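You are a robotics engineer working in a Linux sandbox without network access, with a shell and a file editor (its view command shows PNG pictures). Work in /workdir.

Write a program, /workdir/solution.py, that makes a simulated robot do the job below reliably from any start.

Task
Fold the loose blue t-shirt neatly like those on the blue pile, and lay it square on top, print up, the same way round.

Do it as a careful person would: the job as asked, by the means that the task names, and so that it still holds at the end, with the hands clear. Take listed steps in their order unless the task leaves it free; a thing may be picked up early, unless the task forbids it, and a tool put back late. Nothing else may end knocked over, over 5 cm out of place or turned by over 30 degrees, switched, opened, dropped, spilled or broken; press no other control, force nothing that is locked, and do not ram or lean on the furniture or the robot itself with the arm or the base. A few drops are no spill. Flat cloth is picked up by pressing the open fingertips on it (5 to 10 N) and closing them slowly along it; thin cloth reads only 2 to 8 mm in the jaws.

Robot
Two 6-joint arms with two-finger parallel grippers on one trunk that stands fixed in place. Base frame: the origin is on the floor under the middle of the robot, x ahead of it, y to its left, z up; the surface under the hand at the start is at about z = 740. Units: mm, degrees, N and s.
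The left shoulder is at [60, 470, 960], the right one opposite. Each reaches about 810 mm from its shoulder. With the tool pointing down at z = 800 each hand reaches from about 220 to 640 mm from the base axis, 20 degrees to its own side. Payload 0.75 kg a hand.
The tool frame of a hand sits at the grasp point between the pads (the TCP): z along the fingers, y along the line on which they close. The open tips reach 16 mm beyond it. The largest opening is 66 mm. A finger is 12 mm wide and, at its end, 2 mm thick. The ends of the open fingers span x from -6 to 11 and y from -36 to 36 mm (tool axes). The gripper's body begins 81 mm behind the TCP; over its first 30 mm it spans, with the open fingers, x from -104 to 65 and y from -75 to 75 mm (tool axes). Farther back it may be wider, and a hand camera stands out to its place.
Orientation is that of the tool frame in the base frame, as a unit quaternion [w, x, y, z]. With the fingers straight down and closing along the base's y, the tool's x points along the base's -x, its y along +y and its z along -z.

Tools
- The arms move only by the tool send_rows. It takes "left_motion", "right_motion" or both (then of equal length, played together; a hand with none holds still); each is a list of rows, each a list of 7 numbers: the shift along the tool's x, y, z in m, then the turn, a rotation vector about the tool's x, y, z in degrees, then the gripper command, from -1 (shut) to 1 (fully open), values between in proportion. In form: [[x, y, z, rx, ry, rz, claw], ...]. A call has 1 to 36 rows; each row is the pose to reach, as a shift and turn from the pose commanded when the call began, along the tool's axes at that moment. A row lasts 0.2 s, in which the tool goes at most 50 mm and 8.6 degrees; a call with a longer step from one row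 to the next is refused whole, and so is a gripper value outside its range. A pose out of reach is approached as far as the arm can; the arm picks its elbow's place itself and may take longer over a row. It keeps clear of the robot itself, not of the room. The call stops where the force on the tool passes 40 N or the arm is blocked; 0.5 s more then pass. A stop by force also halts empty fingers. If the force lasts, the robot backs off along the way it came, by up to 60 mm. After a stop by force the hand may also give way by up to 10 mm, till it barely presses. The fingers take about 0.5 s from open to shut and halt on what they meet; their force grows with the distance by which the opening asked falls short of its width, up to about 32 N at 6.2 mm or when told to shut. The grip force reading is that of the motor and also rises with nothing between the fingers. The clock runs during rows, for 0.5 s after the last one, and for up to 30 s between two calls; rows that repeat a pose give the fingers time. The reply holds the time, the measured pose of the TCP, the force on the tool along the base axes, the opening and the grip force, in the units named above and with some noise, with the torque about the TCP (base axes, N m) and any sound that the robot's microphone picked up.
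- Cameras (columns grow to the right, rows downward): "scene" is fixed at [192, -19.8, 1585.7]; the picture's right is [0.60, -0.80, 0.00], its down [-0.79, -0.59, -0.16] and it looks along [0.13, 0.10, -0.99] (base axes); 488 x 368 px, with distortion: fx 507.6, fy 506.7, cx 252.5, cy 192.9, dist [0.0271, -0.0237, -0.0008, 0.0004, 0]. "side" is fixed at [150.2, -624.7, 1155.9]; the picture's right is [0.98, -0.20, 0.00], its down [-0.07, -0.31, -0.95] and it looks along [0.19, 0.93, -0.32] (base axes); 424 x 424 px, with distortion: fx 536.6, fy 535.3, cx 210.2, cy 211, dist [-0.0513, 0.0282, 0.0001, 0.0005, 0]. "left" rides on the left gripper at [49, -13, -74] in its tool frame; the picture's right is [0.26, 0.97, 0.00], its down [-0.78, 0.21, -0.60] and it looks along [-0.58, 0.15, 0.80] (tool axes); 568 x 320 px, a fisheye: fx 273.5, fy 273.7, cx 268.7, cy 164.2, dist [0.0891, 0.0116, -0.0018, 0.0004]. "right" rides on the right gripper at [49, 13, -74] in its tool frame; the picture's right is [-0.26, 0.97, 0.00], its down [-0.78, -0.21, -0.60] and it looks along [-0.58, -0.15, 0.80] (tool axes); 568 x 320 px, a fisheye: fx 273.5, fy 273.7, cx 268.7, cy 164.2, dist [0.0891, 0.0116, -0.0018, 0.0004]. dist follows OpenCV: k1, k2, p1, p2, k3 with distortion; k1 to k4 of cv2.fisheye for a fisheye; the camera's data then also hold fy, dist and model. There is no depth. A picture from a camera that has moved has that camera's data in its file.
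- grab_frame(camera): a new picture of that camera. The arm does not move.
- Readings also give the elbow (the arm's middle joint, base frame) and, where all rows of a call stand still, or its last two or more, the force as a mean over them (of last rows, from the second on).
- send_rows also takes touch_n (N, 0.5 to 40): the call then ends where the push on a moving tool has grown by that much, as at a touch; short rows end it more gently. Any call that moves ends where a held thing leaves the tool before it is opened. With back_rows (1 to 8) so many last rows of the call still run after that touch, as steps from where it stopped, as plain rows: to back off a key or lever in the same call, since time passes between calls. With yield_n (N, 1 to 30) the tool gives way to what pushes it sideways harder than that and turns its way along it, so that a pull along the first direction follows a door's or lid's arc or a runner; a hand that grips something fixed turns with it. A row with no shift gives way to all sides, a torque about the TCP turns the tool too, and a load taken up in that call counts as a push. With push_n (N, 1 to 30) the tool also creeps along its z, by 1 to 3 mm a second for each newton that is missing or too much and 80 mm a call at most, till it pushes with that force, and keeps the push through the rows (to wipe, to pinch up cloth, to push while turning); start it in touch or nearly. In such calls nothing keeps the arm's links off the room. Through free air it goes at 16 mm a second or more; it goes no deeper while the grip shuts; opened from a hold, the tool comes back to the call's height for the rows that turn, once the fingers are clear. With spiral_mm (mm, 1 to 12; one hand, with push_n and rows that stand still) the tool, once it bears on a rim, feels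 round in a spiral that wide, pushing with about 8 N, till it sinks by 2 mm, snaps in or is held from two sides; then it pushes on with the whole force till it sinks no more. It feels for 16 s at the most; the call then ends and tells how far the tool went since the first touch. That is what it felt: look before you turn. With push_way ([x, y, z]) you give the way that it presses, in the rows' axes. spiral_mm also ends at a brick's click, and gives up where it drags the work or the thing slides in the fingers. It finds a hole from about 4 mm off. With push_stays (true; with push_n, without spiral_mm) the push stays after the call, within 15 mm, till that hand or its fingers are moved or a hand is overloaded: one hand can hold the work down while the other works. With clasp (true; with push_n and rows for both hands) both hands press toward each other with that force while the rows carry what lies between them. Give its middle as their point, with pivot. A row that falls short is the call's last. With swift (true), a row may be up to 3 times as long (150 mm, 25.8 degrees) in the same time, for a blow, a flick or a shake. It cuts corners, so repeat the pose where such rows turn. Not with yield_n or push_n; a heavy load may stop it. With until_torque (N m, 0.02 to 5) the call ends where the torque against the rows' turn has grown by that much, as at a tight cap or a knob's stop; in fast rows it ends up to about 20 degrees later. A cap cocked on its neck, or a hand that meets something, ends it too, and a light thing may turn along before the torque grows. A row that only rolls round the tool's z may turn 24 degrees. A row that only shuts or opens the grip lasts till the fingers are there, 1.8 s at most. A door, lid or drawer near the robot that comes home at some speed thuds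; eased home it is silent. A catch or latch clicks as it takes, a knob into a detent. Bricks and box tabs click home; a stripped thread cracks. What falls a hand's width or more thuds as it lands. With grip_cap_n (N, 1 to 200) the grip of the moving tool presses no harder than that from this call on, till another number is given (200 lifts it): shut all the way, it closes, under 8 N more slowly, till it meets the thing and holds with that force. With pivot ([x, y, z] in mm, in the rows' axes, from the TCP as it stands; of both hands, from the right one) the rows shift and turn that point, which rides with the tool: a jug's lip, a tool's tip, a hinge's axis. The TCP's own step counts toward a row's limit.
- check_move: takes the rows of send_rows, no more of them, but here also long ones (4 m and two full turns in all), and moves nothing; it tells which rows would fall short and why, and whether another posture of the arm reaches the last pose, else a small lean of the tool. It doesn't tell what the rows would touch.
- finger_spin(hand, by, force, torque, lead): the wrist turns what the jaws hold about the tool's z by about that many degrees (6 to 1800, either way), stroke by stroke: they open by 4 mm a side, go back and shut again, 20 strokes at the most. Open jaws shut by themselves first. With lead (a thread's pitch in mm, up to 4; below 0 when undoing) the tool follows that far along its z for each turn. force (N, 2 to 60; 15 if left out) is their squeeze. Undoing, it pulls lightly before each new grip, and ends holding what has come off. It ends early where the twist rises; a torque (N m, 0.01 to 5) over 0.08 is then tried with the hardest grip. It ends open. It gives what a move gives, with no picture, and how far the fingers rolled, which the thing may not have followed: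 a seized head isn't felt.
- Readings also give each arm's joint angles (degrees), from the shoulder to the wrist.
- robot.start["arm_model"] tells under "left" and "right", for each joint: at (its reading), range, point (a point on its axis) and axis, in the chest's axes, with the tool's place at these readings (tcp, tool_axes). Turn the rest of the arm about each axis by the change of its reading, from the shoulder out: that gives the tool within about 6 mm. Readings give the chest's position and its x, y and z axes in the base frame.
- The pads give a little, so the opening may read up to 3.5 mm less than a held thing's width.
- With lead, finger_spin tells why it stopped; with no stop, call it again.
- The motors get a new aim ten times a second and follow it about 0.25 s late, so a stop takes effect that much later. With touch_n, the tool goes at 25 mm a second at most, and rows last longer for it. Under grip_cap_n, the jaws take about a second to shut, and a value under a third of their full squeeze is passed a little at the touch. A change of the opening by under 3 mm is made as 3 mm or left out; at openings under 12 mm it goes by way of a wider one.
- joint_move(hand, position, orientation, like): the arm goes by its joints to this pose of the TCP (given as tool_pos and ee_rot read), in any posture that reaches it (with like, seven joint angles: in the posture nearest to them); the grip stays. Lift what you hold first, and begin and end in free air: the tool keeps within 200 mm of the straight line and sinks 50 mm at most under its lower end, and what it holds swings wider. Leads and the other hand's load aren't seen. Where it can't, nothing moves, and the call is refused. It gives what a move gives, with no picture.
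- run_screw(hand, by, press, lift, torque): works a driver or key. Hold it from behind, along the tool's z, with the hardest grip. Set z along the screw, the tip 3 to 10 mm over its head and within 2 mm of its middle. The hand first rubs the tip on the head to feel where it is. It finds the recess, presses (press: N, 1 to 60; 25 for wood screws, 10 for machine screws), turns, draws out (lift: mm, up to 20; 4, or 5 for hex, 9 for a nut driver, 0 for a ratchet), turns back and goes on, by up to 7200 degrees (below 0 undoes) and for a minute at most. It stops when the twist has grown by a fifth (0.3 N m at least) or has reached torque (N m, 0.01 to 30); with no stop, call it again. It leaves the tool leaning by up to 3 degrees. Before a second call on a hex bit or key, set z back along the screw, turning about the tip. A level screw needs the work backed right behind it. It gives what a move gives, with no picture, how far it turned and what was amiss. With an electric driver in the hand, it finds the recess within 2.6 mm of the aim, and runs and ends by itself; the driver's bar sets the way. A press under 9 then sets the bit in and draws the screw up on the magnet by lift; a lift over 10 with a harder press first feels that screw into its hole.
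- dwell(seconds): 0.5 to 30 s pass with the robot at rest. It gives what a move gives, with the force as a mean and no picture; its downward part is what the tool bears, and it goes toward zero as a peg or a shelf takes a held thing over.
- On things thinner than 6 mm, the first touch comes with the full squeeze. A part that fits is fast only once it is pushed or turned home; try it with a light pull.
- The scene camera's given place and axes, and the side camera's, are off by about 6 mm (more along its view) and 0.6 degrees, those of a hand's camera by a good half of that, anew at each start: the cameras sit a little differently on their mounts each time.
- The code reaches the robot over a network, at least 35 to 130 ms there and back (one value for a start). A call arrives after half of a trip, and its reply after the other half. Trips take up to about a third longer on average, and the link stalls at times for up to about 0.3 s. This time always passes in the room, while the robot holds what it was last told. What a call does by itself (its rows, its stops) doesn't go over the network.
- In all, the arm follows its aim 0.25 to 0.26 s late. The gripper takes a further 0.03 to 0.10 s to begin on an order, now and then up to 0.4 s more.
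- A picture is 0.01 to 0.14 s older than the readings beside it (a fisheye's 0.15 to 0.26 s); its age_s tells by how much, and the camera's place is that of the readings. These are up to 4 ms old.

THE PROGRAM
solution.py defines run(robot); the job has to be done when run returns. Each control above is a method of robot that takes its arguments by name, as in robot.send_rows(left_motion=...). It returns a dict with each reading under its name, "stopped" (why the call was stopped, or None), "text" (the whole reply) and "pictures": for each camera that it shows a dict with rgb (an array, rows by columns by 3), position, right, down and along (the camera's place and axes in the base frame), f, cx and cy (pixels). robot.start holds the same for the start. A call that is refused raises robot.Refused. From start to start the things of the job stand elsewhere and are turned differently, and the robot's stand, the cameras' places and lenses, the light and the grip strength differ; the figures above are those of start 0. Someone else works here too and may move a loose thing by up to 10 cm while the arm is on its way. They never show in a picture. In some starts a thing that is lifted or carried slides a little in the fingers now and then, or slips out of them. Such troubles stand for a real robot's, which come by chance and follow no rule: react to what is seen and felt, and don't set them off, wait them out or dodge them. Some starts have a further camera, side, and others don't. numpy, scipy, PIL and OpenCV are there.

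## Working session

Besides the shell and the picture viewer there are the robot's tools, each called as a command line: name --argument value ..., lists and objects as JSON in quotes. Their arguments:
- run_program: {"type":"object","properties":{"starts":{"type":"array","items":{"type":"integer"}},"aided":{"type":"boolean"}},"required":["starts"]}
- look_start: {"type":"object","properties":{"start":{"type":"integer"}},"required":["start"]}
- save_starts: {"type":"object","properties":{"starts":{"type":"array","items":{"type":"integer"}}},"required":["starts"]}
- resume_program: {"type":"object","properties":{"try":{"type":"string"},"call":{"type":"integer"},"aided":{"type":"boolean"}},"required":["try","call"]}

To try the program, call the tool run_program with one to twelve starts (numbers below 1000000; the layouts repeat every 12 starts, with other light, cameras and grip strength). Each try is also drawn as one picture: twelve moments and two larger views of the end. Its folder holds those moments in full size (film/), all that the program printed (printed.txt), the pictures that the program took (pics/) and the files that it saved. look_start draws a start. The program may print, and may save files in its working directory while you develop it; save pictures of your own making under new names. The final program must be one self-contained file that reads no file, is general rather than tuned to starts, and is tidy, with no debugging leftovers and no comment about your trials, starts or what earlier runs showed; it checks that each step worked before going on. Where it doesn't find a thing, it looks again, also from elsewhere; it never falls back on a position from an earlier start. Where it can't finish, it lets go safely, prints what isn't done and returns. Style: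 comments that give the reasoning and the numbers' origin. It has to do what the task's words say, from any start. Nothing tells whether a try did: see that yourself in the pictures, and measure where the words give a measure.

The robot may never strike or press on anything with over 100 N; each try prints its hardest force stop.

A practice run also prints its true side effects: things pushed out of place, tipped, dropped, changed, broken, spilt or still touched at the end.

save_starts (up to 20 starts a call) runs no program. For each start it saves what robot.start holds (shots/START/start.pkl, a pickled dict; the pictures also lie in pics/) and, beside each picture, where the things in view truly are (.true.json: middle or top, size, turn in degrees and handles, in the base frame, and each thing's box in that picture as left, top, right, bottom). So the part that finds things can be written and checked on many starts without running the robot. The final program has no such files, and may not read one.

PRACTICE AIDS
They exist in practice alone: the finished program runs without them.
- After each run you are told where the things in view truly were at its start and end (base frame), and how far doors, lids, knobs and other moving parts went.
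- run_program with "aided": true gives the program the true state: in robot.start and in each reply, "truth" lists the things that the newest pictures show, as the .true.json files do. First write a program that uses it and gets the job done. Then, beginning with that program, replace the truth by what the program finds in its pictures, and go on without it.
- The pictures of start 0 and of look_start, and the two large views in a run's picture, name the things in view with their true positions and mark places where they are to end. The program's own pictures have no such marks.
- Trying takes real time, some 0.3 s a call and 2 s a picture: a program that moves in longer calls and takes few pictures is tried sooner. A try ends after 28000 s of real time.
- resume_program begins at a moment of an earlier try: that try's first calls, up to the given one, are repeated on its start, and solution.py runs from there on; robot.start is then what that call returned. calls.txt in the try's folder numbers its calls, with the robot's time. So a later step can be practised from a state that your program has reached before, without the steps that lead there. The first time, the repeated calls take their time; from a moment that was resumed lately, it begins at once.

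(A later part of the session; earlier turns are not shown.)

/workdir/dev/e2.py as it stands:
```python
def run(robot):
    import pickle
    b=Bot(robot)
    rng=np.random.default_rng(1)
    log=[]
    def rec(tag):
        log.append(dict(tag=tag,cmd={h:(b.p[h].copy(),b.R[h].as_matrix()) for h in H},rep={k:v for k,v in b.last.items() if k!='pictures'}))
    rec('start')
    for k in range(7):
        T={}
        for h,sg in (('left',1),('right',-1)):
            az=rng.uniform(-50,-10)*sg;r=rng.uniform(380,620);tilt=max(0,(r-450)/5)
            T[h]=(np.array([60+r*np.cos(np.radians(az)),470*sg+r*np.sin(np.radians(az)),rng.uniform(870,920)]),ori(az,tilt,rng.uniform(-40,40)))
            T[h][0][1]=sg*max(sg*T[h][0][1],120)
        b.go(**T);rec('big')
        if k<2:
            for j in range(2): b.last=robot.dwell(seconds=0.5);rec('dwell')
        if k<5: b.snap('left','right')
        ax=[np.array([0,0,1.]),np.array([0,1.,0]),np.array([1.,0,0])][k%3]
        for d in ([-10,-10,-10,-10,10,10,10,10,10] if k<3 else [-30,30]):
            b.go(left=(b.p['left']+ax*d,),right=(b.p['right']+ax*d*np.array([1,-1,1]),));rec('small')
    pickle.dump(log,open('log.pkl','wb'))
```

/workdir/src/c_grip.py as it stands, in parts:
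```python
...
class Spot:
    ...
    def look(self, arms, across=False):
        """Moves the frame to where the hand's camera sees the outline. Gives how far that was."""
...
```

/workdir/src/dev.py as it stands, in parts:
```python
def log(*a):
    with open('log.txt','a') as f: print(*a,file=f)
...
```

```bash
cd /workdir && ls runs | tail -12; for k in 15 60; do echo == $k; cut -c1-330 runs/063_start$k/log.txt; done; cat e2.py sm.sh
```

```text
051_start5
052_start5
053_start5
054_start5
055_start5
056_start5
057_start5
058_start5
063_start13
063_start15
063_start42
063_start60
== 15
{'cl': 8, 'gap': 18, 'arc': 32, 'ca': 7, 'bow': 0, 'deep': (34, 30), 'll': -9, 'lz': 30, 'lh': 120, 'sb': 56, 'fin': 14, 'hi': 48, 'climb': [(-150, -37), (-130, 10), (-110, 45), (-85, 62), (-50, 62), (20, 55)], 'po': 54, 'pb': 30, 'pe': 2}
locate [205.  37.] -3.0 1.0
  look left [-2. 13.] 2 1.0 lag [-1. -4.  4.] tilt 0.0 az 28.0 rise 0
down t 7.7 | l [531. 269. 731.] e[ 2. -3. 11.] F[-9.  4. 14.] w33.7
  look left [6. 3.] 2 0.99 lag [ 2. -3. 11.] tilt 0.0 az 28.0 rise -2
  miss left [5. 1.]
shut t 8.7 | l [531. 269. 731.] e[ 4. -7. 11.] F[-5.  1. 12.] w2.4
unmoved [4. 4.] 0.98
end t 13.5 | l [532.  18. 760.] e[2. 1. 4.] F[ 2. -1.  4.] w2.4
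locate [207.  36.] -1.0 1.0
MARK hold0 3
TRUTH hold0 {'corners': [[546, -219, 742], [632, 124, 745], [213, 141, 756], [202, -123, 742]], 'top_z': 780, 'own_corners': [[202, -123, 742], [215, 131, 748], [561, 8, 771], [546, -219, 742]], 'neck': [638, 32, 742]}
  lies [96. 92.] wish [92 87] pull [ -1. -10.] [(20, 95), (70, 94), (243, 93)]
locate [205.  36.] -1.0 1.0
locate [207.  36.] -1.0 1.0
first [96. 94. 93.]
MARK first 4
TRUTH first {'corners': [[546, -219, 742], [632, 124, 745], [213, 141, 755], [202, -123, 742]], 'top_z': 766, 'own_corners': [[202, -123, 742], [215, 131, 748], [549, -14, 757], [546, -219, 742]], 'neck': [638, 32, 742]}
  look right [-8.  0.] -6 0.99 lag [-2.  0. -0.] tilt 0.0 az -28.0 rise 0
down t 24.3 | r [ 513. -203.  731.] e[ 3.  5. 10.] F[-1.  0. 11.] w33.7
  look right [ 5. -2.] -4 0.98 lag [ 3.  5. 10.] tilt 0.0 az -28.0 rise -3
  miss right [ 1. -6.]
shut t 25.4 | r [ 513. -203.  731.] e[ 3.  9. 11.] F[-9. -4. 11.] w3.7
unmoved [-0. -4.] 0.99
pull [  0. -26.   0.]
locate [214.  30.] -5.1 1.0
MARK pulled 6
TRUTH pulled {'corners': [[542, -240, 744], [642, 85, 744], [226, 133, 755], [196, -129, 742]], 'top_z': 766, 'own_corners': [[196, -129, 742], [227, 123, 747], [549, -47, 756], [534, -246, 752]], 'neck': [641, -7, 742]}
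end t 31.7 | r [539.  23. 763.] e[ 0. -1.  1.] F[0. 1. 3.] w3.4
locate [213.  28.] -4.6 1.0
MARK hold1 7
TRUTH hold1 {'corners': [[625, -100, 743], [643, 83, 744], [226, 133, 755], [206, -60, 758]], 'top_z': 784, 'own_corners': [[210, -51, 749], [228, 122, 747], [546, -24, 759], [566, 20, 784]], 'neck': [641, -9, 742]}
  lies [98. 92.] wish [88. 81.] pull [-1. 22.] [(20, 97), (70, 97), (120, 95), (176, 95)]
end t 33.2 | r [539.  45. 763.] e[ 0. -1. -0.] F[-10. -11.   4.] w3.4
locate [215.  31.] -5.1 1.0
MARK hold1 8
TRUTH hold1 {'corners': [[629, -89, 742], [644, 84, 744], [226, 133, 754], [209, -51, 756]], 'top_z': 784, 'own_corners': [[214, -44, 752], [228, 122, 747], [547, -9, 758], [567, 41, 784]], 'neck': [641, -8, 742]}
  lies [90. 82.] wish [88. 81.] pull [1. 2.] [(20, 89), (70, 88), (120, 87)]
locate [217.  31.] -4.6 0.99
strip [217.  31.] -4.6 len 440.0 w [187, 186, 182, 184, 186] off 5.7
MARK second 9
TRUTH second {'corners': [[624, -97, 746], [644, 84, 744], [226, 133, 754], [208, -53, 753]], 'top_z': 768, 'own_corners': [[214, -46, 749], [228, 122, 747], [545, -19, 759], [559, 51, 766]], 'neck': [641, -8, 742]}
pull 1 [-15.   1.   0.] to [204.  31.   0.] -3
  look left [-18.  10.] -2 0.97 lag [ 2. -0.  6.] tilt 16.0 az -180.0 rise 0
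down t 45.6 | l [238. 128. 737.] e[ 4. -3. 10.] F[-4.  7. 17.] w35.7
  look left [10.  4.] 0 0.98 lag [ 4. -3. 10.] tilt 16.0 az -180.0 rise 3
  miss left [9. 6.]
down t 48.6 | l [247. 134. 737.] e[ 2. -3. 10.] F[-4.  7. 19.] w35.7
  look left [-2.  0.] 0 0.98 lag [ 2. -3. 10.] tilt 16.0 az -180.0 rise 3
  miss left [-0.  0.]
shut t 49.6 | l [247. 134. 737.] e[ 3. -8. 10.] F[-3.  3. 16.] w4.8
locate [207.  45.] -6.0 0.98
strip [207.  45.] -6.0 len 440.0 w [186, 189, 187, 184, 186] off 0.0
MARK drawn 10
TRUTH drawn {'corners': [[611, -92, 747], [636, 88, 746], [218, 146, 756], [193, -38, 751]], 'top_z': 767, 'own_corners': [[200, -29, 747], [217, 134, 747], [533, -13, 758], [547, 58, 766]], 'neck': [631, -4, 742]}
corners [array([420.,  93.]), array([420., -93.])]
  look left [6. 0.] -8 0.98 lag [-3.  1. -1.] tilt 32.0 az -45.0 rise 0
  look right [-2.  2.] -2 0.97 lag [-2.  3.  6.] tilt 26.0 az 45.0 rise 0
down t 63.8 | l [633.  87. 730.] e[ 5. -7. 16.] F[-0.  1. 11.] w43.9 | r [610. -87. 734.] e[ 1.  5. 13.] F[-12.  -8.  12.] w44.5
  look left [ 7. -6.] -12 0.96 lag [ 5. -7. 16.] tilt 32.0 az -45.0 rise 2
  miss left [2. 1.]
  look right [-7. -1.] -4 0.93 lag [ 1.  5. 13.] tilt 26.0 az 45.0 rise 3
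  miss right [-9. -3.]
shut t 65.2 | l [633.  87. 730.] e[  0. -14.  16.] F[ 5. -4.  9.] w3.1 | r [610. -87. 734.] e[-4. 13. 14.] F[-11.  -6.  12.] w3.4
unmoved [12. -1.] 0.99
land t 70.8 | l [284. 112. 774.] e[ 4. -2.  5.] F[1. 0. 3.] w2.7 | r [256. -35. 774.] e[3. 3. 8.] F[2. 2. 3.] w2.7
MARK land 12
TRUTH land {'corners': [[421, -73, 750], [444, 116, 748], [235, 153, 753], [205, -37, 749]], 'top_z': 789, 'own_corners': [[212, -26, 747], [234, 136, 747], [331, 22, 745], [381, -6, 766]], 'neck': [248, 45, 755]}
  inside left 17 16.0 taken 10 tip [73. 73.]
  inside right 36 6.0 taken 9 tip [ 59. -71.]
  fold [220.8 219.9] 125 hem 10.5 aside -4.7
land t 72.1 | l [275. 118. 774.] e[ 1.  1. -4.] F[ 9. -6. -5.] w2.7 | r [248. -30. 774.] e[4. 2. 5.] F[ 1. -1.  5.] w2.7
MARK land 13
TRUTH land {'corners': [[419, -69, 754], [438, 121, 748], [229, 154, 751], [204, -38, 749]], 'top_z': 786, 'own_corners': [[210, -27, 747], [229, 137, 747], [327, 24, 745], [377, -2, 766]], 'neck': [242, 48, 750]}
  inside left 35 12.0 taken 10 tip [61. 80.]
  inside right 35 9.0 taken 9 tip [ 53. -68.]
  fold [217.8 219.6] 150 hem 7.5 aside -1.1
land t 73.4 | l [272. 119. 774.] e[ 1.  0. -4.] F[ 6. -6. -6.] w2.7 | r [241. -28. 774.] e[4. 3. 2.] F[3. 3. 1.] w2.7
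MARK land 14
TRUTH land {'corners': [[414, -66, 755], [434, 123, 749], [225, 155, 751], [200, -37, 749]], 'top_z': 784, 'own_corners': [[207, -26, 747], [225, 138, 747], [324, 25, 745], [372, 0, 766]], 'neck': [237, 50, 746]}
  inside left 35 12.0 taken 10 tip [57. 81.]
  inside right 36 9.0 taken 9 tip [ 45. -66.]
  fold [216.6 217.7] 151 hem 4.5 aside -1.4
locate [429.  24.] 173.0 0.95
packet [429.  24.] 173.00067383112952 [224. 206.]
MARK half 15
TRUTH half {'corners': [[415, -66, 754], [435, 123, 748], [225, 155, 751], [200, -37, 749]], 'top_z': 780, 'own_corners': [[207, -26, 747], [225, 138, 747], [324, 25, 745], [374, 0, 766]], 'neck': [237, 48, 746]}
crown [87.  2.]
pile? (380, 460) [398. 490.] -24.0 0.96
pile [397. 489.] -26.0 0.93
MARK pile 15
PILE pile [375.0, 505.0, 792.0] -24.0
TRUTH pile {'corners': [[415, -66, 754], [435, 123, 748], [225, 155, 751], [200, -37, 749]], 'top_z': 780, 'own_corners': [[207, -26, 747], [225, 138, 747], [324, 25, 745], [374, 0, 766]], 'neck': [237, 48, 746]}
pile rainbow [98. -7.]
locate [429.  27.] 175.0 0.95
packet [429.  27.] 175.00067383112952 [223. 206.]
  look left [-2.  0.] -4 0.88 lag [-2. -3.  3.] tilt 0.0 az -270.0 rise 0
down t 93.6 | l [423.  32. 732.] e[-0. -6. 14.] F[-9. 10. 15.] w44.2
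  miss left [-0.  1.]
shut t 95.0 | l [423.  32. 732.] e[-2. -8. 12.] F[-4.  4. 10.] w4.1
unmoved [12. -5.] 0.96
turned t 103.8 | l [245. 131. 765.] e[3. 1. 4.] F[-4.  6.  1.] w3.7
locate [224. 117.] 0.5 0.94
packet [223. 117.] 0.5 [224. 212.]
MARK round 18
TRUTH round {'corners': [[227, 37, 755], [438, 23, 749], [442, 221, 748], [218, 212, 748]], 'top_z': 779, 'own_corners': [[436, 208, 747], [436, 43, 747], [327, 144, 745], [273, 159, 762]], 'neck': [410, 136, 746]}
  look left [-26.  15.] 0 0.98 lag [ 2. -2.  0.] tilt 0.0 az 0.0 rise 0
  look left [-6.  2.] 0 0.98 lag [ -3.  -4. -11.] tilt 0.0 az 0.0 rise 0
  look left [ -6. -12.] 4 0.97 lag [ 1. -6. -5.] tilt 0.0 az 0.0 rise 0
survey [369. 496.   0.] -21.5
P [262.42034701 537.98146177   0.        ] -21.495093136392953 W [222.77418157 117.16693889   0.        ] 0.5
  look left [ 3. 16.] -2 0.97 lag [ 3. -4.  4.] tilt 0.0 az 0.0 rise 0
  look left [1. 1.] -2 0.97 lag [-0. -3. -3.] tilt 0.0 az 0.0 rise 0
  look left [ 0. -5.] -2 1.0 lag [ 1. -4.  6.] tilt 0.0 az 0.0 rise 0
down t 123.4 | l [318. 218. 737.] e[ 6. -6. 10.] F[-2.  2. 15.] w65.3
  miss left [-3.  1.]
shut t 126.0 | l [318. 208. 737.] e[ 6. -8. 11.] F[-0.  1. 15.] w10.2
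unmoved [-0.  4.] 0.97
got [98. 82.] [ 4. 12.  0.]
laid t 129.6 | l [450. 568. 820.] e[-3. -8. -2.] F[-8. -3.  4.] w8.5
MARK over 19
PILE over [378.0, 515.0, 792.0] -19.0
TRUTH over {'corners': [[497, 388, 755], [526, 576, 821], [364, 612, 808], [307, 434, 812]], 'top_z': 844, 'own_corners': [[481, 482, 813], [488, 413, 753], [440, 512, 810], [396, 551, 826]], 'neck': [510, 482, 809]}
over [29.  3.  0.] 0 0.95 fold [52. -7.]
  look left [ 4. -7.] 0 0.96 lag [ 1. -3. -1.] tilt 0.0 az 90.0 rise 0
  look left [ 4. -1.] 0 0.96 lag [ 2. -1.  3.] tilt 0.0 az 90.0 rise 0
STOPPED time_s: 146.0 ; left_tool_pos: [319.2, 504.1, 820.6] ; left_ee_rot: [0.006, -0.556, 0.831, -0.014] ; left_contact_force: [-3.0, 0.2, 4.7] ; left_torque: [-0.02, -0.49, -0.09] ; left_gripper_width: 53.0 ; left_grasp_force: 0.0 ; left_joint angles: [-8.3, 2.6, 0.0, 139.6, 1.9, 36.6, 57.6] ; left_elbow: [131.8, 481.0, 1257.
== 60
{'cl': 8, 'gap': 18, 'arc': 32, 'ca': 7, 'bow': 0, 'deep': (34, 30), 'll': -9, 'lz': 30, 'lh': 120, 'sb': 56, 'fin': 14, 'hi': 48, 'climb': [(-150, -37), (-130, 10), (-110, 45), (-85, 62), (-50, 62), (20, 55)], 'po': 54, 'pb': 30, 'pe': 2}
locate [215. -79.] 21.5 0.99
  look left [ 23. -10.] 4 0.98 lag [ 2. -4.  5.] tilt 0.0 az 28.0 rise 0
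down t 8.4 | l [445. 248. 732.] e[ 0. -5.  9.] F[-7.  4. 12.] w33.2
  look left [7. 5.] 2 0.99 lag [ 0. -5.  9.] tilt 0.0 az 28.0 rise -3
  miss left [10.  5.]
down t 11.6 | l [455. 253. 731.] e[ 1. -5. 10.] F[-9.  4. 15.] w33.2
  look left [-0. -2.] 0 0.99 lag [ 1. -5. 10.] tilt 0.0 az 28.0 rise -3
  miss left [-1. -2.]
shut t 12.7 | l [455. 253. 731.] e[ 3. -6. 10.] F[-3.  1. 13.] w3.1
unmoved [-1.  4.] 0.98
end t 17.9 | l [561.  16. 759.] e[0. 0. 1.] F[-17.  15.   2.] w3.1
locate [216. -78.] 22.0 0.99
MARK hold0 3
TRUTH hold0 {'corners': [[308, -239, 742], [660, -180, 742], [595, 166, 746], [209, 0, 750]], 'top_z': 771, 'own_corners': [[308, -239, 742], [218, -8, 747], [578, 27, 764], [660, -180, 742]], 'neck': [639, 86, 742]}
  lies [94. 94.] wish [92 87] pull [ -3. -12.] [(20, 92), (70, 94), (120, 94), (170, 95), (220, 93), (270, 92), (320, 94)]
end t 19.3 | l [562.   4. 759.] e[ 1.  0. -1.] F[ 9. -7.  0.] w3.1
locate [216. -76.] 22.0 0.99
MARK hold0 4
TRUTH hold0 {'corners': [[308, -238, 742], [660, -180, 742], [598, 161, 746], [211, 0, 752]], 'top_z': 770, 'own_corners': [[308, -238, 742], [219, -7, 747], [580, 16, 762], [660, -180, 742]], 'neck': [641, 81, 742]}
  lies [92. 85.] wish [92 87] pull [0. 0.] [(20, 87), (70, 91), (120, 91), (170, 90), (220, 87), (270, 86)]
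locate [215. -76.] 22.0 0.99
locate [215. -76.] 22.0 0.99
first [91. 91. 92.]
MARK first 5
TRUTH first {'corners': [[308, -238, 742], [660, -181, 742], [598, 162, 745], [210, 1, 751]], 'top_z': 767, 'own_corners': [[308, -238, 742], [219, -7, 747], [578, 1, 758], [660, -181, 742]], 'neck': [641, 83, 742]}
  look right [26. -6.] 0 1.0 lag [-1.  3.  5.] tilt 10.0 az -28.0 rise 0
down t 30.4 | r [ 622. -182.  732.] e[ 1.  6. 12.] F[-12.  -7.  12.] w33.6
  look right [5. 0.] 0 1.0 lag [ 1.  6. 12.] tilt 18.0 az -28.0 rise 0
  miss right [ 5. -2.]
shut t 31.5 | r [ 622. -182.  732.] e[ 1. 10. 12.] F[-12.  -6.  12.] w2.4
unmoved [ 1. -4.] 0.97
pull [  0. -75.   0.]
locate [230. -86.] 11.8 0.99
MARK pulled 7
TRUTH pulled {'corners': [[292, -254, 742], [654, -242, 743], [653, 83, 746], [241, -1, 750]], 'top_z': 767, 'own_corners': [[292, -254, 742], [249, -11, 747], [601, -71, 758], [637, -261, 741]], 'neck': [678, -5, 742]}
end t 38.8 | r [572.  -4. 766.] e[1. 2. 5.] F[0. 1. 4.] w2.4
locate [236. -84.] 10.3 0.99
MARK hold1 8
TRUTH hold1 {'corners': [[282, -188, 745], [692, -99, 750], [658, 77, 745], [245, -5, 750]], 'top_z': 788, 'own_corners': [[283, -177, 748], [252, -14, 747], [603, -22, 753], [594, -13, 784]], 'neck': [682, -12, 742]}
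  lies [102.  79.] wish [93. 82.] pull [5. 5.] [(20, 102), (70, 97), (120, 93), (170, 91), (220, 89)]
end t 40.2 | r [577.   2. 766.] e[-0. -1. -1.] F[-15. -14.   3.] w2.4
locate [234. -83.] 10.3 0.99
MARK hold1 9
TRUTH hold1 {'corners': [[281, -180, 754], [695, -93, 743], [658, 77, 745], [245, -5, 750]], 'top_z': 784, 'own_corners': [[285, -170, 748], [252, -14, 747], [604, -22, 751], [597, -10, 780]], 'neck': [682, -12, 742]}
  lies [95. 78.] wish [93. 82.] pull [1. 1.] [(20, 94), (70, 92), (120, 88), (170, 87), (220, 83)]
locate [233. -86.] 11.3 0.99
strip [236. -86.] 11.3 len 436.0 w [185, 187, 179, 178, 180] off 21.4
MARK second 10
TRUTH second {'corners': [[280, -181, 753], [692, -99, 750], [658, 77, 745], [245, -5, 750]], 'top_z': 771, 'own_corners': [[285, -171, 747], [252, -14, 747], [606, -28, 753], [594, 9, 767]], 'neck': [682, -12, 742]}
pull 1 [-23.  38.   0.] to [203. -45.   0.] 5
  look left [ 15. -16.] 2 0.98 lag [ 2. -1.  4.] tilt 16.0 az -180.0 rise 0
down t 52.5 | l [267.  -9. 731.] e[ 1. -4. 11.] F[-5. 11. 12.] w36.4
  look left [5. 1.] -2 0.99 lag [ 1. -4. 11.] tilt 16.0 az -180.0 rise -2
  miss left [7. 2.]
shut t 53.6 | l [267.  -9. 731.] e[ 2. -5. 11.] F[-3.  4. 10.] w2.1
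locate [208. -52.] 5.9 0.99
strip [210. -53.] 5.9 len 438.0 w [184, 187, 184, 180, 178] off 0.0
MARK drawn 11
TRUTH drawn {'corners': [[244, -148, 752], [665, -105, 750], [648, 73, 747], [228, 29, 743]], 'top_z': 771, 'own_corners': [[250, -137, 747], [236, 8, 746], [583, -26, 753], [573, 11, 767]], 'neck': [664, -17, 742]}
corners [array([422.,  82.]), array([418., -90.])]
  look left [ 31. -16.] -2 0.99 lag [-1. -0.  1.] tilt 32.0 az -45.0 rise 0
TROUBLE corners a place to grip is out of reach
locate [208. -53.] 5.9 0.99
strip [210. -53.] 5.9 len 438.0 w [184, 187, 184, 180, 178] off 0.0
MARK second 12
TRUTH second {'corners': [[244, -148, 752], [665, -105, 750], [648, 73, 747], [228, 29, 743]], 'top_z': 771, 'own_corners': [[250, -137, 747], [236, 8, 746], [583, -26, 753], [573, 11, 767]], 'neck': [664, -17, 742]}
pull 1 [-18.  17.   0.] to [189. -34.   0.] 4
  look left [ 24. -14.] 0 0.99 lag [ 3. -0.  4.] tilt 16.0 az -180.0 rise 0
down t 77.3 | l [256.  25. 732.] e[ 1. -3. 10.] F[-5. 10. 12.] w35.3
  look left [-9. -5.] 2 0.99 lag [ 1. -3. 10.] tilt 16.0 az -180.0 rise -2
  miss left [-6. -4.]
shut t 78.3 | l [256.  25. 732.] e[ 2. -5.  9.] F[-5.  8.  9.] w2.1
locate [191. -40.] 4.7 0.99
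strip [193. -41.] 4.9 len 440.0 w [185, 186, 184, 179, 179] off 0.0
MARK drawn 13
TRUTH drawn {'corners': [[226, -136, 752], [647, -101, 750], [634, 76, 747], [213, 43, 744]], 'top_z': 771, 'own_corners': [[232, -125, 747], [222, 18, 746], [567, -21, 753], [558, 16, 767]], 'neck': [648, -14, 742]}
corners [array([422.,  81.]), array([414., -92.])]
  look left [ 30. -14.] 0 1.0 lag [ 2. -2.  5.] tilt 26.0 az -45.0 rise 0
  look left [ 3. -4.] -2 0.99 lag [-2. -1. -6.] tilt 40.0 az -45.0 rise 0
  look right [26. -8.] 0 0.98 lag [0. 3. 3.] tilt 24.0 az 45.0 rise 0
down t 92.7 | l [634.  50. 737.] e[ 3. -5. 15.] F[-13.   9.  12.] w44.1 | r [ 631. -105.  737.] e[-1.  7. 10.] F[-12.  -6.  11.] w44.4
  look left [-11.   1.] -2 0.99 lag [ 3. -5. 15.] tilt 40.0 az -45.0 rise 8
  miss left [-14.   4.]
  look right [ 4. -7.] 2 0.92 lag [-1.  7. 10.] tilt 32.0 az 45.0 rise 3
  miss right [ 6. -9.]
down t 96.7 | l [619.  54. 738.] e[ 5. -3. 15.] F[-11.   9.  12.] w44.1
  look left [-5.  4.] -2 0.97 lag [ 5. -3. 15.] tilt 40.0 az -45.0 rise 8
  miss left [-7.  1.]
shut t 97.8 | l [619.  54. 738.] e[ -0. -11.  16.] F[-12.   7.  13.] w3.5 | r [ 631. -105.  737.] e[-2. 13. 11.] F[2. 3. 7.] w3.5
unmoved [ 17. -11.] 0.97
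land t 103.5 | l [247.  26. 774.] e[ 5. -3.  6.] F[ 2. -1.  4.] w3.1 | r [ 276. -102.  774.] e[3. 2. 5.] F[2. 0. 5.] w3.1
MARK land 15
TRUTH land {'corners': [[249, -150, 748], [440, -136, 746], [436, 54, 744], [237, 38, 746]], 'top_z': 806, 'own_corners': [[255, -134, 746], [245, 14, 746], [331, -45, 745], [369, -86, 749]], 'neck': [290, -21, 782]}
  inside left 5 nan taken 18 tip [63. 59.]
  inside right 1 nan taken 13 tip [ 80. -66.]
  fold [203.2 199.8] 138 hem 22.5 aside 0.0
locate [419. -32.] 182.9 0.92
packet [417. -32.] 182.8588096992776 [223. 210.]
MARK half 16
TRUTH half {'corners': [[249, -150, 746], [440, -136, 746], [436, 54, 743], [241, 47, 769]], 'top_z': 783, 'own_corners': [[255, -134, 746], [245, 14, 746], [331, -45, 745], [369, -86, 749]], 'neck': [237, -36, 750]}
crown [107.  -3.]
pile? (380, 460) [362. 442.] 12.0 0.9
pile [364. 439.] 8.0 0.88
MARK pile 16
PILE pile [363.0, 419.0, 792.0] 2.0
TRUTH pile {'corners': [[249, -150, 746], [440, -136, 746], [436, 54, 743], [241, 47, 769]], 'top_z': 783, 'own_corners': [[255, -134, 746], [245, 14, 746], [331, -45, 745], [369, -86, 749]], 'neck': [237, -36, 750]}
pile rainbow [104.   8.]
locate [423. -26.] 187.4 0.92
packet [417. -27.] 187.3588096992776 [223. 216.]
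  look left [24.  3.] 2 0.93 lag [ 2. -1.  5.] tilt 8.0 az -270.0 rise 0
down t 124.6 | l [433. -22. 730.] e[ 4. -3. 14.] F[-10.  13.  13.] w44.4
  miss left [-1.  0.]
shut t 126.1 | l [433. -22. 730.] e[ -1. -10.  15.] F[-6.  7. 12.] w4.5
unmoved [24.  3.] 0.93
turned t 136.1 | l [364.  98. 765.] e[-0.  0.  4.] F[-7.  8.  3.] w3.5
locate [317. 143.] -3.5 0.91
packet [322. 143.] -3.5 [217. 214.]
MARK round 19
TRUTH round {'corners': [[342, 51, 767], [534, 31, 769], [541, 238, 745], [348, 228, 745]], 'top_z': 782, 'own_corners': [[535, 222, 747], [532, 73, 746], [452, 140, 745], [418, 180, 750]], 'neck': [546, 121, 750]}
  look left [ -0. -25.] -4 0.99 lag [ 2. -2. -0.] tilt 0.0 az 0.0 rise 0
  look left [ 4. -8.] -6 0.99 lag [ 0. -3. -5.] tilt 0.0 az 0.0 rise 0
  look left [-2. 14.] -2 0.87 lag [ 2. -2. -3.] tilt 0.0 az 0.0 rise 0
survey [359. 413.   0.] 3.2
P [244.16848367 407.04276684   0.        ] 3.1501560982171974 W [321.85011548 142.9275927    0.        ] -3.5
  look left [ 20. -16.] 2 1.0 lag [ 3. -2.  6.] tilt 0.0 az 0.0 rise 0
  look left [ 2. -0.] 0 1.0 lag [-2.  1.  2.] tilt 0.0 az 0.0 rise 0
  look left [0. 4.] 2 1.0 lag [ 2. -3.  6.] tilt 0.0 az 0.0 rise 0
down t 156.9 | l [440. 209. 733.] e[ 3. -5. 11.] F[-5.  2. 14.] w65.1
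  miss left [1. 1.]
shut t 159.6 | l [440. 199. 733.] e[ 3. -7. 12.] F[-7.  5. 13.] w8.4
unmoved [-4.  8.] 0.91
got [94. 79.] [ 22. -12.   0.]
laid t 162.9 | l [399. 509. 820.] e[ 1. -6.  2.] F[2. 0. 3.] w8.0
MARK over 20
PILE over [360.0, 436.0, 792.0] 6.0
TRUTH over {'corners': [[310, 343, 823], [503, 338, 809], [477, 537, 800], [318, 525, 808]], 'top_z': 853, 'own_corners': [[471, 522, 788], [485, 371, 786], [421, 436, 807], [381, 486, 807]], 'neck': [494, 432, 776]}
over [ 1. 29.  0.] 8 0.95 fold [55.  3.]
  look left [29. 13.] -10 0.99 lag [ 2. -2.  2.] tilt 0.0 az 90.0 rise 0
  look left [-0.  6.] -8 0.95 lag [-5. -4. -3.] tilt 0.0 az 90.0 rise 0
  look left [-2. -0.] -6 0.95 lag [ 1. -3.  4.] tilt 0.0 az 90.0 rise 0
down t 173.9 | l [325. 440. 795.] e[ 5. -4. 11.] F[-10.   1.  35.] w50.8
  miss left [-2.  1.]
STOPPED time_s: 174.9 ; left_tool_pos: [333.3, 438.3, 821.7] ; left_ee_rot: [-0.006, 0.774, -0.633, 0.022] ; left_contact_force: [3.1, 0.0, 2.2] ; left_mean force: [-7.04, 1.55, 31.19] ; left_torque: [-0.05, -0.22, 0.03] ; left_gripper_width: 4.5 ; left_grasp_force: 20.3 ; left_joint angles: [6.0, 3.7, 0.0, 137.6, 1.5, 36.2, 106
STOP in shut
  look left [0. 0.] -6 0.96 lag [-1. -1.  2.] tilt 0.0 az 90.0 rise 4
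down t 180.4 | l [327. 438. 796.] e[ 2. -1. 10.] F[-10.   3.  34.] w51.4
  miss left [-2. -1.]
shut t 181.6 | l [327. 438. 796.] e[10.  0.  9.] F[ 1.  2. 19.] w5.2
drawn t 183.3 | l [278. 425. 819.] e[-2. -0. -2.] F[ 9. -1. -3.] w4.5
fold [ -7. -10.]
MARK end 20
PILE end [360.0, 436.0, 792.0] 6.0
TRUTH end {'corners': [[262, 328, 815], [456, 335, 824], [427, 537, 815], [248, 498, 804]], 'top_z': 844, 'own_corners': [[432, 516, 807], [447, 368, 808], [366, 426, 807], [318, 469, 807]], 'neck': [458, 428, 806]}
# the last top views (over, end) of runs, rectified about the packet's true place, scale 1.2 px/mm
import glob,cv2,numpy as np,re,sys,ast,json
from geo import *
exec(open('src/a_base.py').read());exec(open('src/b_see.py').read())
ims=[];n=int(sys.argv[3]) if sys.argv[3:] else 2
for r in sorted(sum((glob.glob(f'runs/{q}*') for q in sys.argv[1].split(',')),[]),key=lambda r:(r[:8],int(r.split('start')[1]))):
    L=open(r+'/log.txt').read()
    m=re.findall(r'PILE end \[(\S+), (\S+), \S+ (\S+)',L)
    if not m:continue
    x,y,h=map(float,m[-1]);F=Frame((x,y),h).moved(-114.5,0)
    m0=re.findall(r'PILE \w+ \[(\S+), (\S+), \S+ (\S+)',L)
    T=ast.literal_eval(re.findall(r'TRUTH end (.*)',L)[-1]);c=F.local(np.array(T['corners'],float));c=c[np.lexsort((c[:,1]>0,c[:,0]>110))]
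    print(r[5:],'drag',(F.local(np.array([x,y]))-F.local(np.array(m0[0][:2],float))).round(),round(h-float(m0[0][2])),'corners',c.round().astype(int).tolist(),'yaw',round(bearing(c[1]-c[0])-90),'hem',F.local(np.array(T['own_corners'][:2],float)).round().astype(int).tolist(),'neck',F.local(np.array(T['neck'],float)).round(),'top',T['top_z'])
    ps=[p for p in map(loadpic,sorted(glob.glob(r+'/pics/*left.png'))[1:]) if p['position'][2]>1060 and p['along'][2]<-.9]
    for p in [ps[-3],ps[-1]][-n:] if len(ps)>2 else ps[-n:]:
        im=np.ascontiguousarray(plan_view(p,np.ascontiguousarray(p['rgb'][:,:,::-1]),F.moved(125,0),822,160,1)[0][::-1,::-1])
        cv2.putText(im,r[5:8]+' '+r.split('start')[1],(3,14),0,0.45,(0,255,255),1);im[315:317,10:199]=(0,255,255);im[50:279,3:5]=(0,255,255);ims.append(im)
c=int(sys.argv[2])
while len(ims)%c:ims.append(ims[0]*0)
cv2.imwrite('m.png',np.vstack([np.hstack(ims[i:i+c]) for i in range(0,len(ims),c)]))
# short summary of runs
for r in $(ls -d runs/$1* | sort -t t -k3 -n); do echo "== $r"; grep -E "${2:-TROUBLE|STOP|MISS|^first|^strip|^crown|^over|^fold|^pile rain|^survey|^PILE pile}" $r/log.txt | cut -c1-${3:-110} | tr '\n' ';' ; echo; done
```

```bash
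cd /workdir && python e2.py 063 6 2 && cat pv.py tm.py mm.py
```

```text
063_start13 drag [-1.  9.] 4 corners [[3, -100], [24, 66], [225, -108], [225, 40]] yaw -7 hem [[214, 20], [220, -89]] neck [191. -22.] top 859
063_start42 drag [-0.  4.] 2 corners [[13, -82], [42, 94], [225, -107], [245, 77]] yaw -9 hem [[237, 56], [228, -80]] neck [207. -12.] top 846
063_start60 drag [-1. 17.] 4 corners [[6, -97], [10, 73], [199, -110], [192, 93]] yaw -1 hem [[194, 72], [194, -77]] neck [211. -18.] top 844
# packet views in the strip's last frame: first landing, last landing, released
import glob,cv2,numpy as np,re,sys
from geo import *
exec(open('src/a_base.py').read());exec(open('src/b_see.py').read())
ims=[]
for r in sorted(sum((glob.glob(f'runs/{q}*') for q in sys.argv[1].split(',')),[]),key=lambda r:(r[:8],int(r.split('start')[1]))):
    L=open(r+'/log.txt').read()
    if 'MARK half' not in L:continue
    x,y,h=map(float,re.findall(r'strip \[ *(\S+) +(\S+) *\] (\S+)',L)[-1]);F=Frame((x,y),h)
    sc=sorted(glob.glob(r+'/pics/*scene.png'));n=[int(v) for v in re.findall(r'MARK land (\d+)',L)];col=[]
    for i in ((n[0],n[-1]) if len(sys.argv)<4 else ())+(int(re.findall(r'MARK half (\d+)',L)[-1]),):
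        p=loadpic(sc[i]);im=np.ascontiguousarray(plan_view(p,np.ascontiguousarray(p['rgb'][:,:,::-1]),F.moved(110,0),752,140,1)[0][::-1,::-1])
        for a in(0,220):im[250-a,::6]=(0,255,255)
        for l in(-94,94):im[::6,140-l]=(0,255,255)
        cv2.putText(im,r[5:8]+' '+r.split('start')[1],(3,14),0,0.45,(0,255,255),1);col.append(im)
    ims.append(np.vstack(col))
c=int(sys.argv[2])
while len(ims)%c:ims.append(ims[0]*0)
cv2.imwrite('m.png',np.vstack([np.hstack(ims[i:i+c]) for i in range(0,len(ims),c)]))
# usage: tm.py run marks(comma) scale cols xr yr [z]: the scene picture last taken before each mark
import sys,glob,os;from geo import *
sc=float(sys.argv[3]);cols=int(sys.argv[4]);xr=eval(sys.argv[5]);yr=eval(sys.argv[6]);z=float(sys.argv[7]) if sys.argv[7:] else 748;ims=[]
for m in sys.argv[2].split(','):
  for r in sorted(glob.glob(f'/workdir/runs/{sys.argv[1]}*'),key=lambda r:int(r.split('start')[1])):
    fs=sorted(glob.glob(r+'/pics/*scene.png'));t,_,o=m.partition('-')
    n=[int(l.split()[2]) for l in open(r+'/log.txt') if l.startswith('MARK '+t+' ')]
    if n:
        f=fs[n[-1]-int(o or 0)];im=top(loadpic(f),z,xr,yr,sc);cv2.putText(im,r.split('start')[1]+' '+os.path.basename(f)[:3],(3,14),0,0.45,(0,255,255),1);ims.append(im)
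while len(ims)%cols:ims.append(ims[0]*0)
cv2.imwrite('/workdir/m.png',np.vstack([np.hstack(ims[i:i+cols]) for i in range(0,len(ims),cols)]))
# usage: mm.py cols scale run:cams:lo:hi ...
import sys,glob,cv2,numpy as np,os
cols=int(sys.argv[1]);sc=float(sys.argv[2]);fs=[]
for a in sys.argv[3:]:
    r,cams,lo,hi=(a.split(':')+['0','9999'])[:4] if a.count(':')<3 else a.split(':')
    for d in sorted(glob.glob(f'/workdir/runs/{r}')):
        fs+=[f for f in sorted(glob.glob(d+'/pics/*.png')) if os.path.basename(f)[:-4].split('_')[1] in cams.split(',') and int(lo)<=int(os.path.basename(f).split('_')[0])<=int(hi)]
w,h=int(568*sc),int(330*sc)
C=np.zeros((h*((len(fs)+cols-1)//cols),w*cols,3),np.uint8)
for k,f in enumerate(fs):
    im=cv2.imread(f);s=min(w/im.shape[1],h/im.shape[0]);im=cv2.resize(im,(int(im.shape[1]*s),int(im.shape[0]*s)),interpolation=cv2.INTER_AREA if s<1 else cv2.INTER_CUBIC)
    cv2.putText(im,f.split('/')[-3].split('start')[-1]+':'+os.path.basename(f)[:-4],(3,14),0,0.45,(0,255,255),1)
    C[k//cols*h:k//cols*h+im.shape[0],k%cols*w:k%cols*w+im.shape[1]]=im
cv2.imwrite('/workdir/m.png',C);print(len(fs),C.shape)
```

View /workdir/m.png

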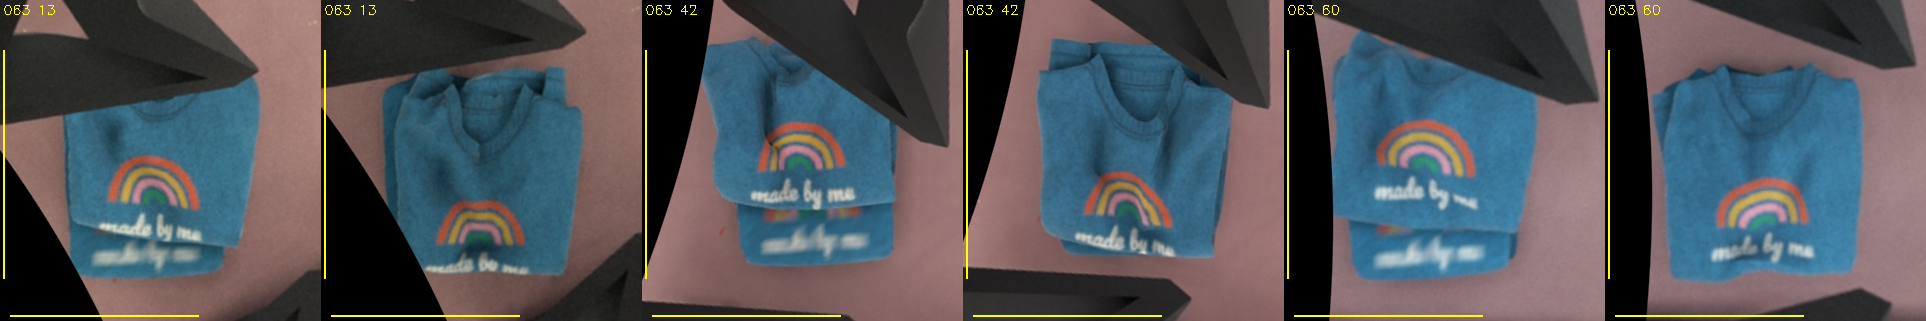

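```bash
cd /workdir && cat > an5.py <<'E'
import glob,re,numpy as np,ast
for r in sorted(glob.glob('runs/0[2-9]*')):
    try:L=open(r+'/log.txt').read()
    except: continue
    if 'corners [' not in L or '  fold [' not in L: continue
    i=L.rfind('corners [array');S=L[i:];j=S.find('land t');A=S[:j]
    off={}
    for h in('left','right'):
        v=re.findall(r'look %s \[ *(\S+) +(\S+) *\]'%h,A);off[h]=np.array(v,float).sum(0)
    f=re.findall(r'  fold \[ *(\S+) +(\S+) *\] (\d+) hem (\S+) aside (\S+)',S)
    if not f:continue
    st=re.findall(r'strip \[ *(\S+) +(\S+) *\] (\S+)',L[:i])[-1]
    T=ast.literal_eval(re.findall(r'TRUTH drawn (.*)',L[:i])[-1]);hem=np.mean(T['own_corners'][:2],0)[:2]
    cuff=[]
    for m in re.finditer(r'((?:  look.*\n|down.*\n|  miss.*\n)+)shut',L[:L.find('strip')]):
        cuff.append(np.array(re.findall(r'look \w+ \[ *(\S+) +(\S+) *\]',m.group(1)),float).sum(0))
    cr=re.findall(r'crown (.*)',L)
    print(r[5:],'scene',(hem-np.array(st[:2],float)).round(),'cuffs',*cuff,'cor',off['left'],off['right'],'first',f[0][:2],f[0][3:],'last',f[-1][:2],f[-1][3:],len(f),cr[-1:] )
E
python an5.py | tr -d "'" | cut -c1-230
```

```text
030_start0 scene [-4. 33.] cuffs [-15.   6.] [-6. 16.] cor [-21.  -8.] [-17.  15.] first (222.2, 217.6) (9.5, -11.7) last (220.5, 216.) (9.5, -1.8) 3 []
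030_start1 scene [12. -0.] cuffs [12.  5.] [12.  3.] cor [ 16. -13.] [11.  6.] first (215.2, 213.) (10.5, -1.3) last (215.2, 213.) (10.5, -1.3) 1 []
030_start4 scene [  6. -14.] cuffs [-7.  5.] [ 0. -6.] cor [ 5. -3.] [-8.  0.] first (222.3, 219.9) (11.5, 10.8) last (217.8, 219.5) (10.5, 5.2) 3 []
030_start5 scene [6. 4.] cuffs [-14.  -7.] [-5.  5.] cor [-18.  -1.] [-31.   7.] first (224., 224.3) (4.5, -1.9) last (220.6, 220.2) (4.5, -0.8) 2 []
030_start6 scene [-12.   2.] cuffs [-21.  -4.] [-12.  -3.] cor [-15. -15.] [-28.  15.] first (234.6, 227.5) (10, -11.9) last (210.1, 209.2) (10, 4.7) 3 []
030_start9 scene [  7. -10.] cuffs [4. 3.] [-3. -5.] cor [ 8. -6.] [-3. -2.] first (222.6, 217.) (14.5, -2.8) last (219.4, 215.) (14.5, -0.9) 2 []
045_start0 scene [2. 2.] cuffs [-14.   7.] [-7. 16.] cor [-19.   2.] [-16.  15.] first (216.8, 217.5) (11.5, -10.6) last (217.5, 214.8) (11.5, -0.9) 3 []
045_start11 scene [ 0. -8.] cuffs [-12.  -3.] [-7. -1.] cor [-47.  -8.] [-28.  14.] first (220.9, 221.2) (0.5, 5.0) last (215.8, 217.8) (0.5, -0.6) 2 []
045_start4 scene [  7. -10.] cuffs [-8.  7.] [ 0. -6.] cor [1. 0.] [-6. -1.] first (218.2, 223.4) (12.5, 9.4) last (213.9, 213.1) (12.5, 0.6) 2 []
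045_start5 scene [4. 5.] cuffs [-14.  -7.] [-5.  4.] cor [-21.  -1.] [-20.  16.] first (221.5, 220.4) (9.5, -1.5) last (216.3, 216.5) (2.5, -0.7) 3 []
045_start8 scene [14.  1.] cuffs [10. -7.] [6. 1.] cor [ 0. -5.] [-2.  6.] first (216.5, 216.7) (8.5, 0.6) last (216.5, 216.7) (8.5, 0.6) 1 []
063_start13 scene [ 4. -9.] cuffs [0. 4.] [1. 1.] cor [  8. -13.] [-1. -2.] first (219.5, 213.4) (13.5, -6.1) last (216., 212.5) (13.5, -0.9) 3 [[84.  3.]]
063_start15 scene [2. 8.] cuffs [ 4. 16.] [-3. -2.] cor [13. -6.] [-9.  1.] first (220.8, 219.9) (10.5, -4.7) last (216.6, 217.7) (4.5, -1.4) 3 [[87.  2.]]
063_start42 scene [10.  7.] cuffs [14. 15.] [ 7. 11.] cor [7. 5.] [-7.  5.] first (212.4, 211.6) (13.5, -8.6) last (213., 211.3) (13.5, -2.0) 2 [[93.  2.]]
063_start60 scene [ 34. -12.] cuffs [30. -7.] [31. -6.] cor [ 17. -13.] [ 30. -15.] first (203.2, 199.8) (22.5, 0.0) last (203.2, 199.8) (22.5, 0.0) 1 [[107.  -3.]]
```

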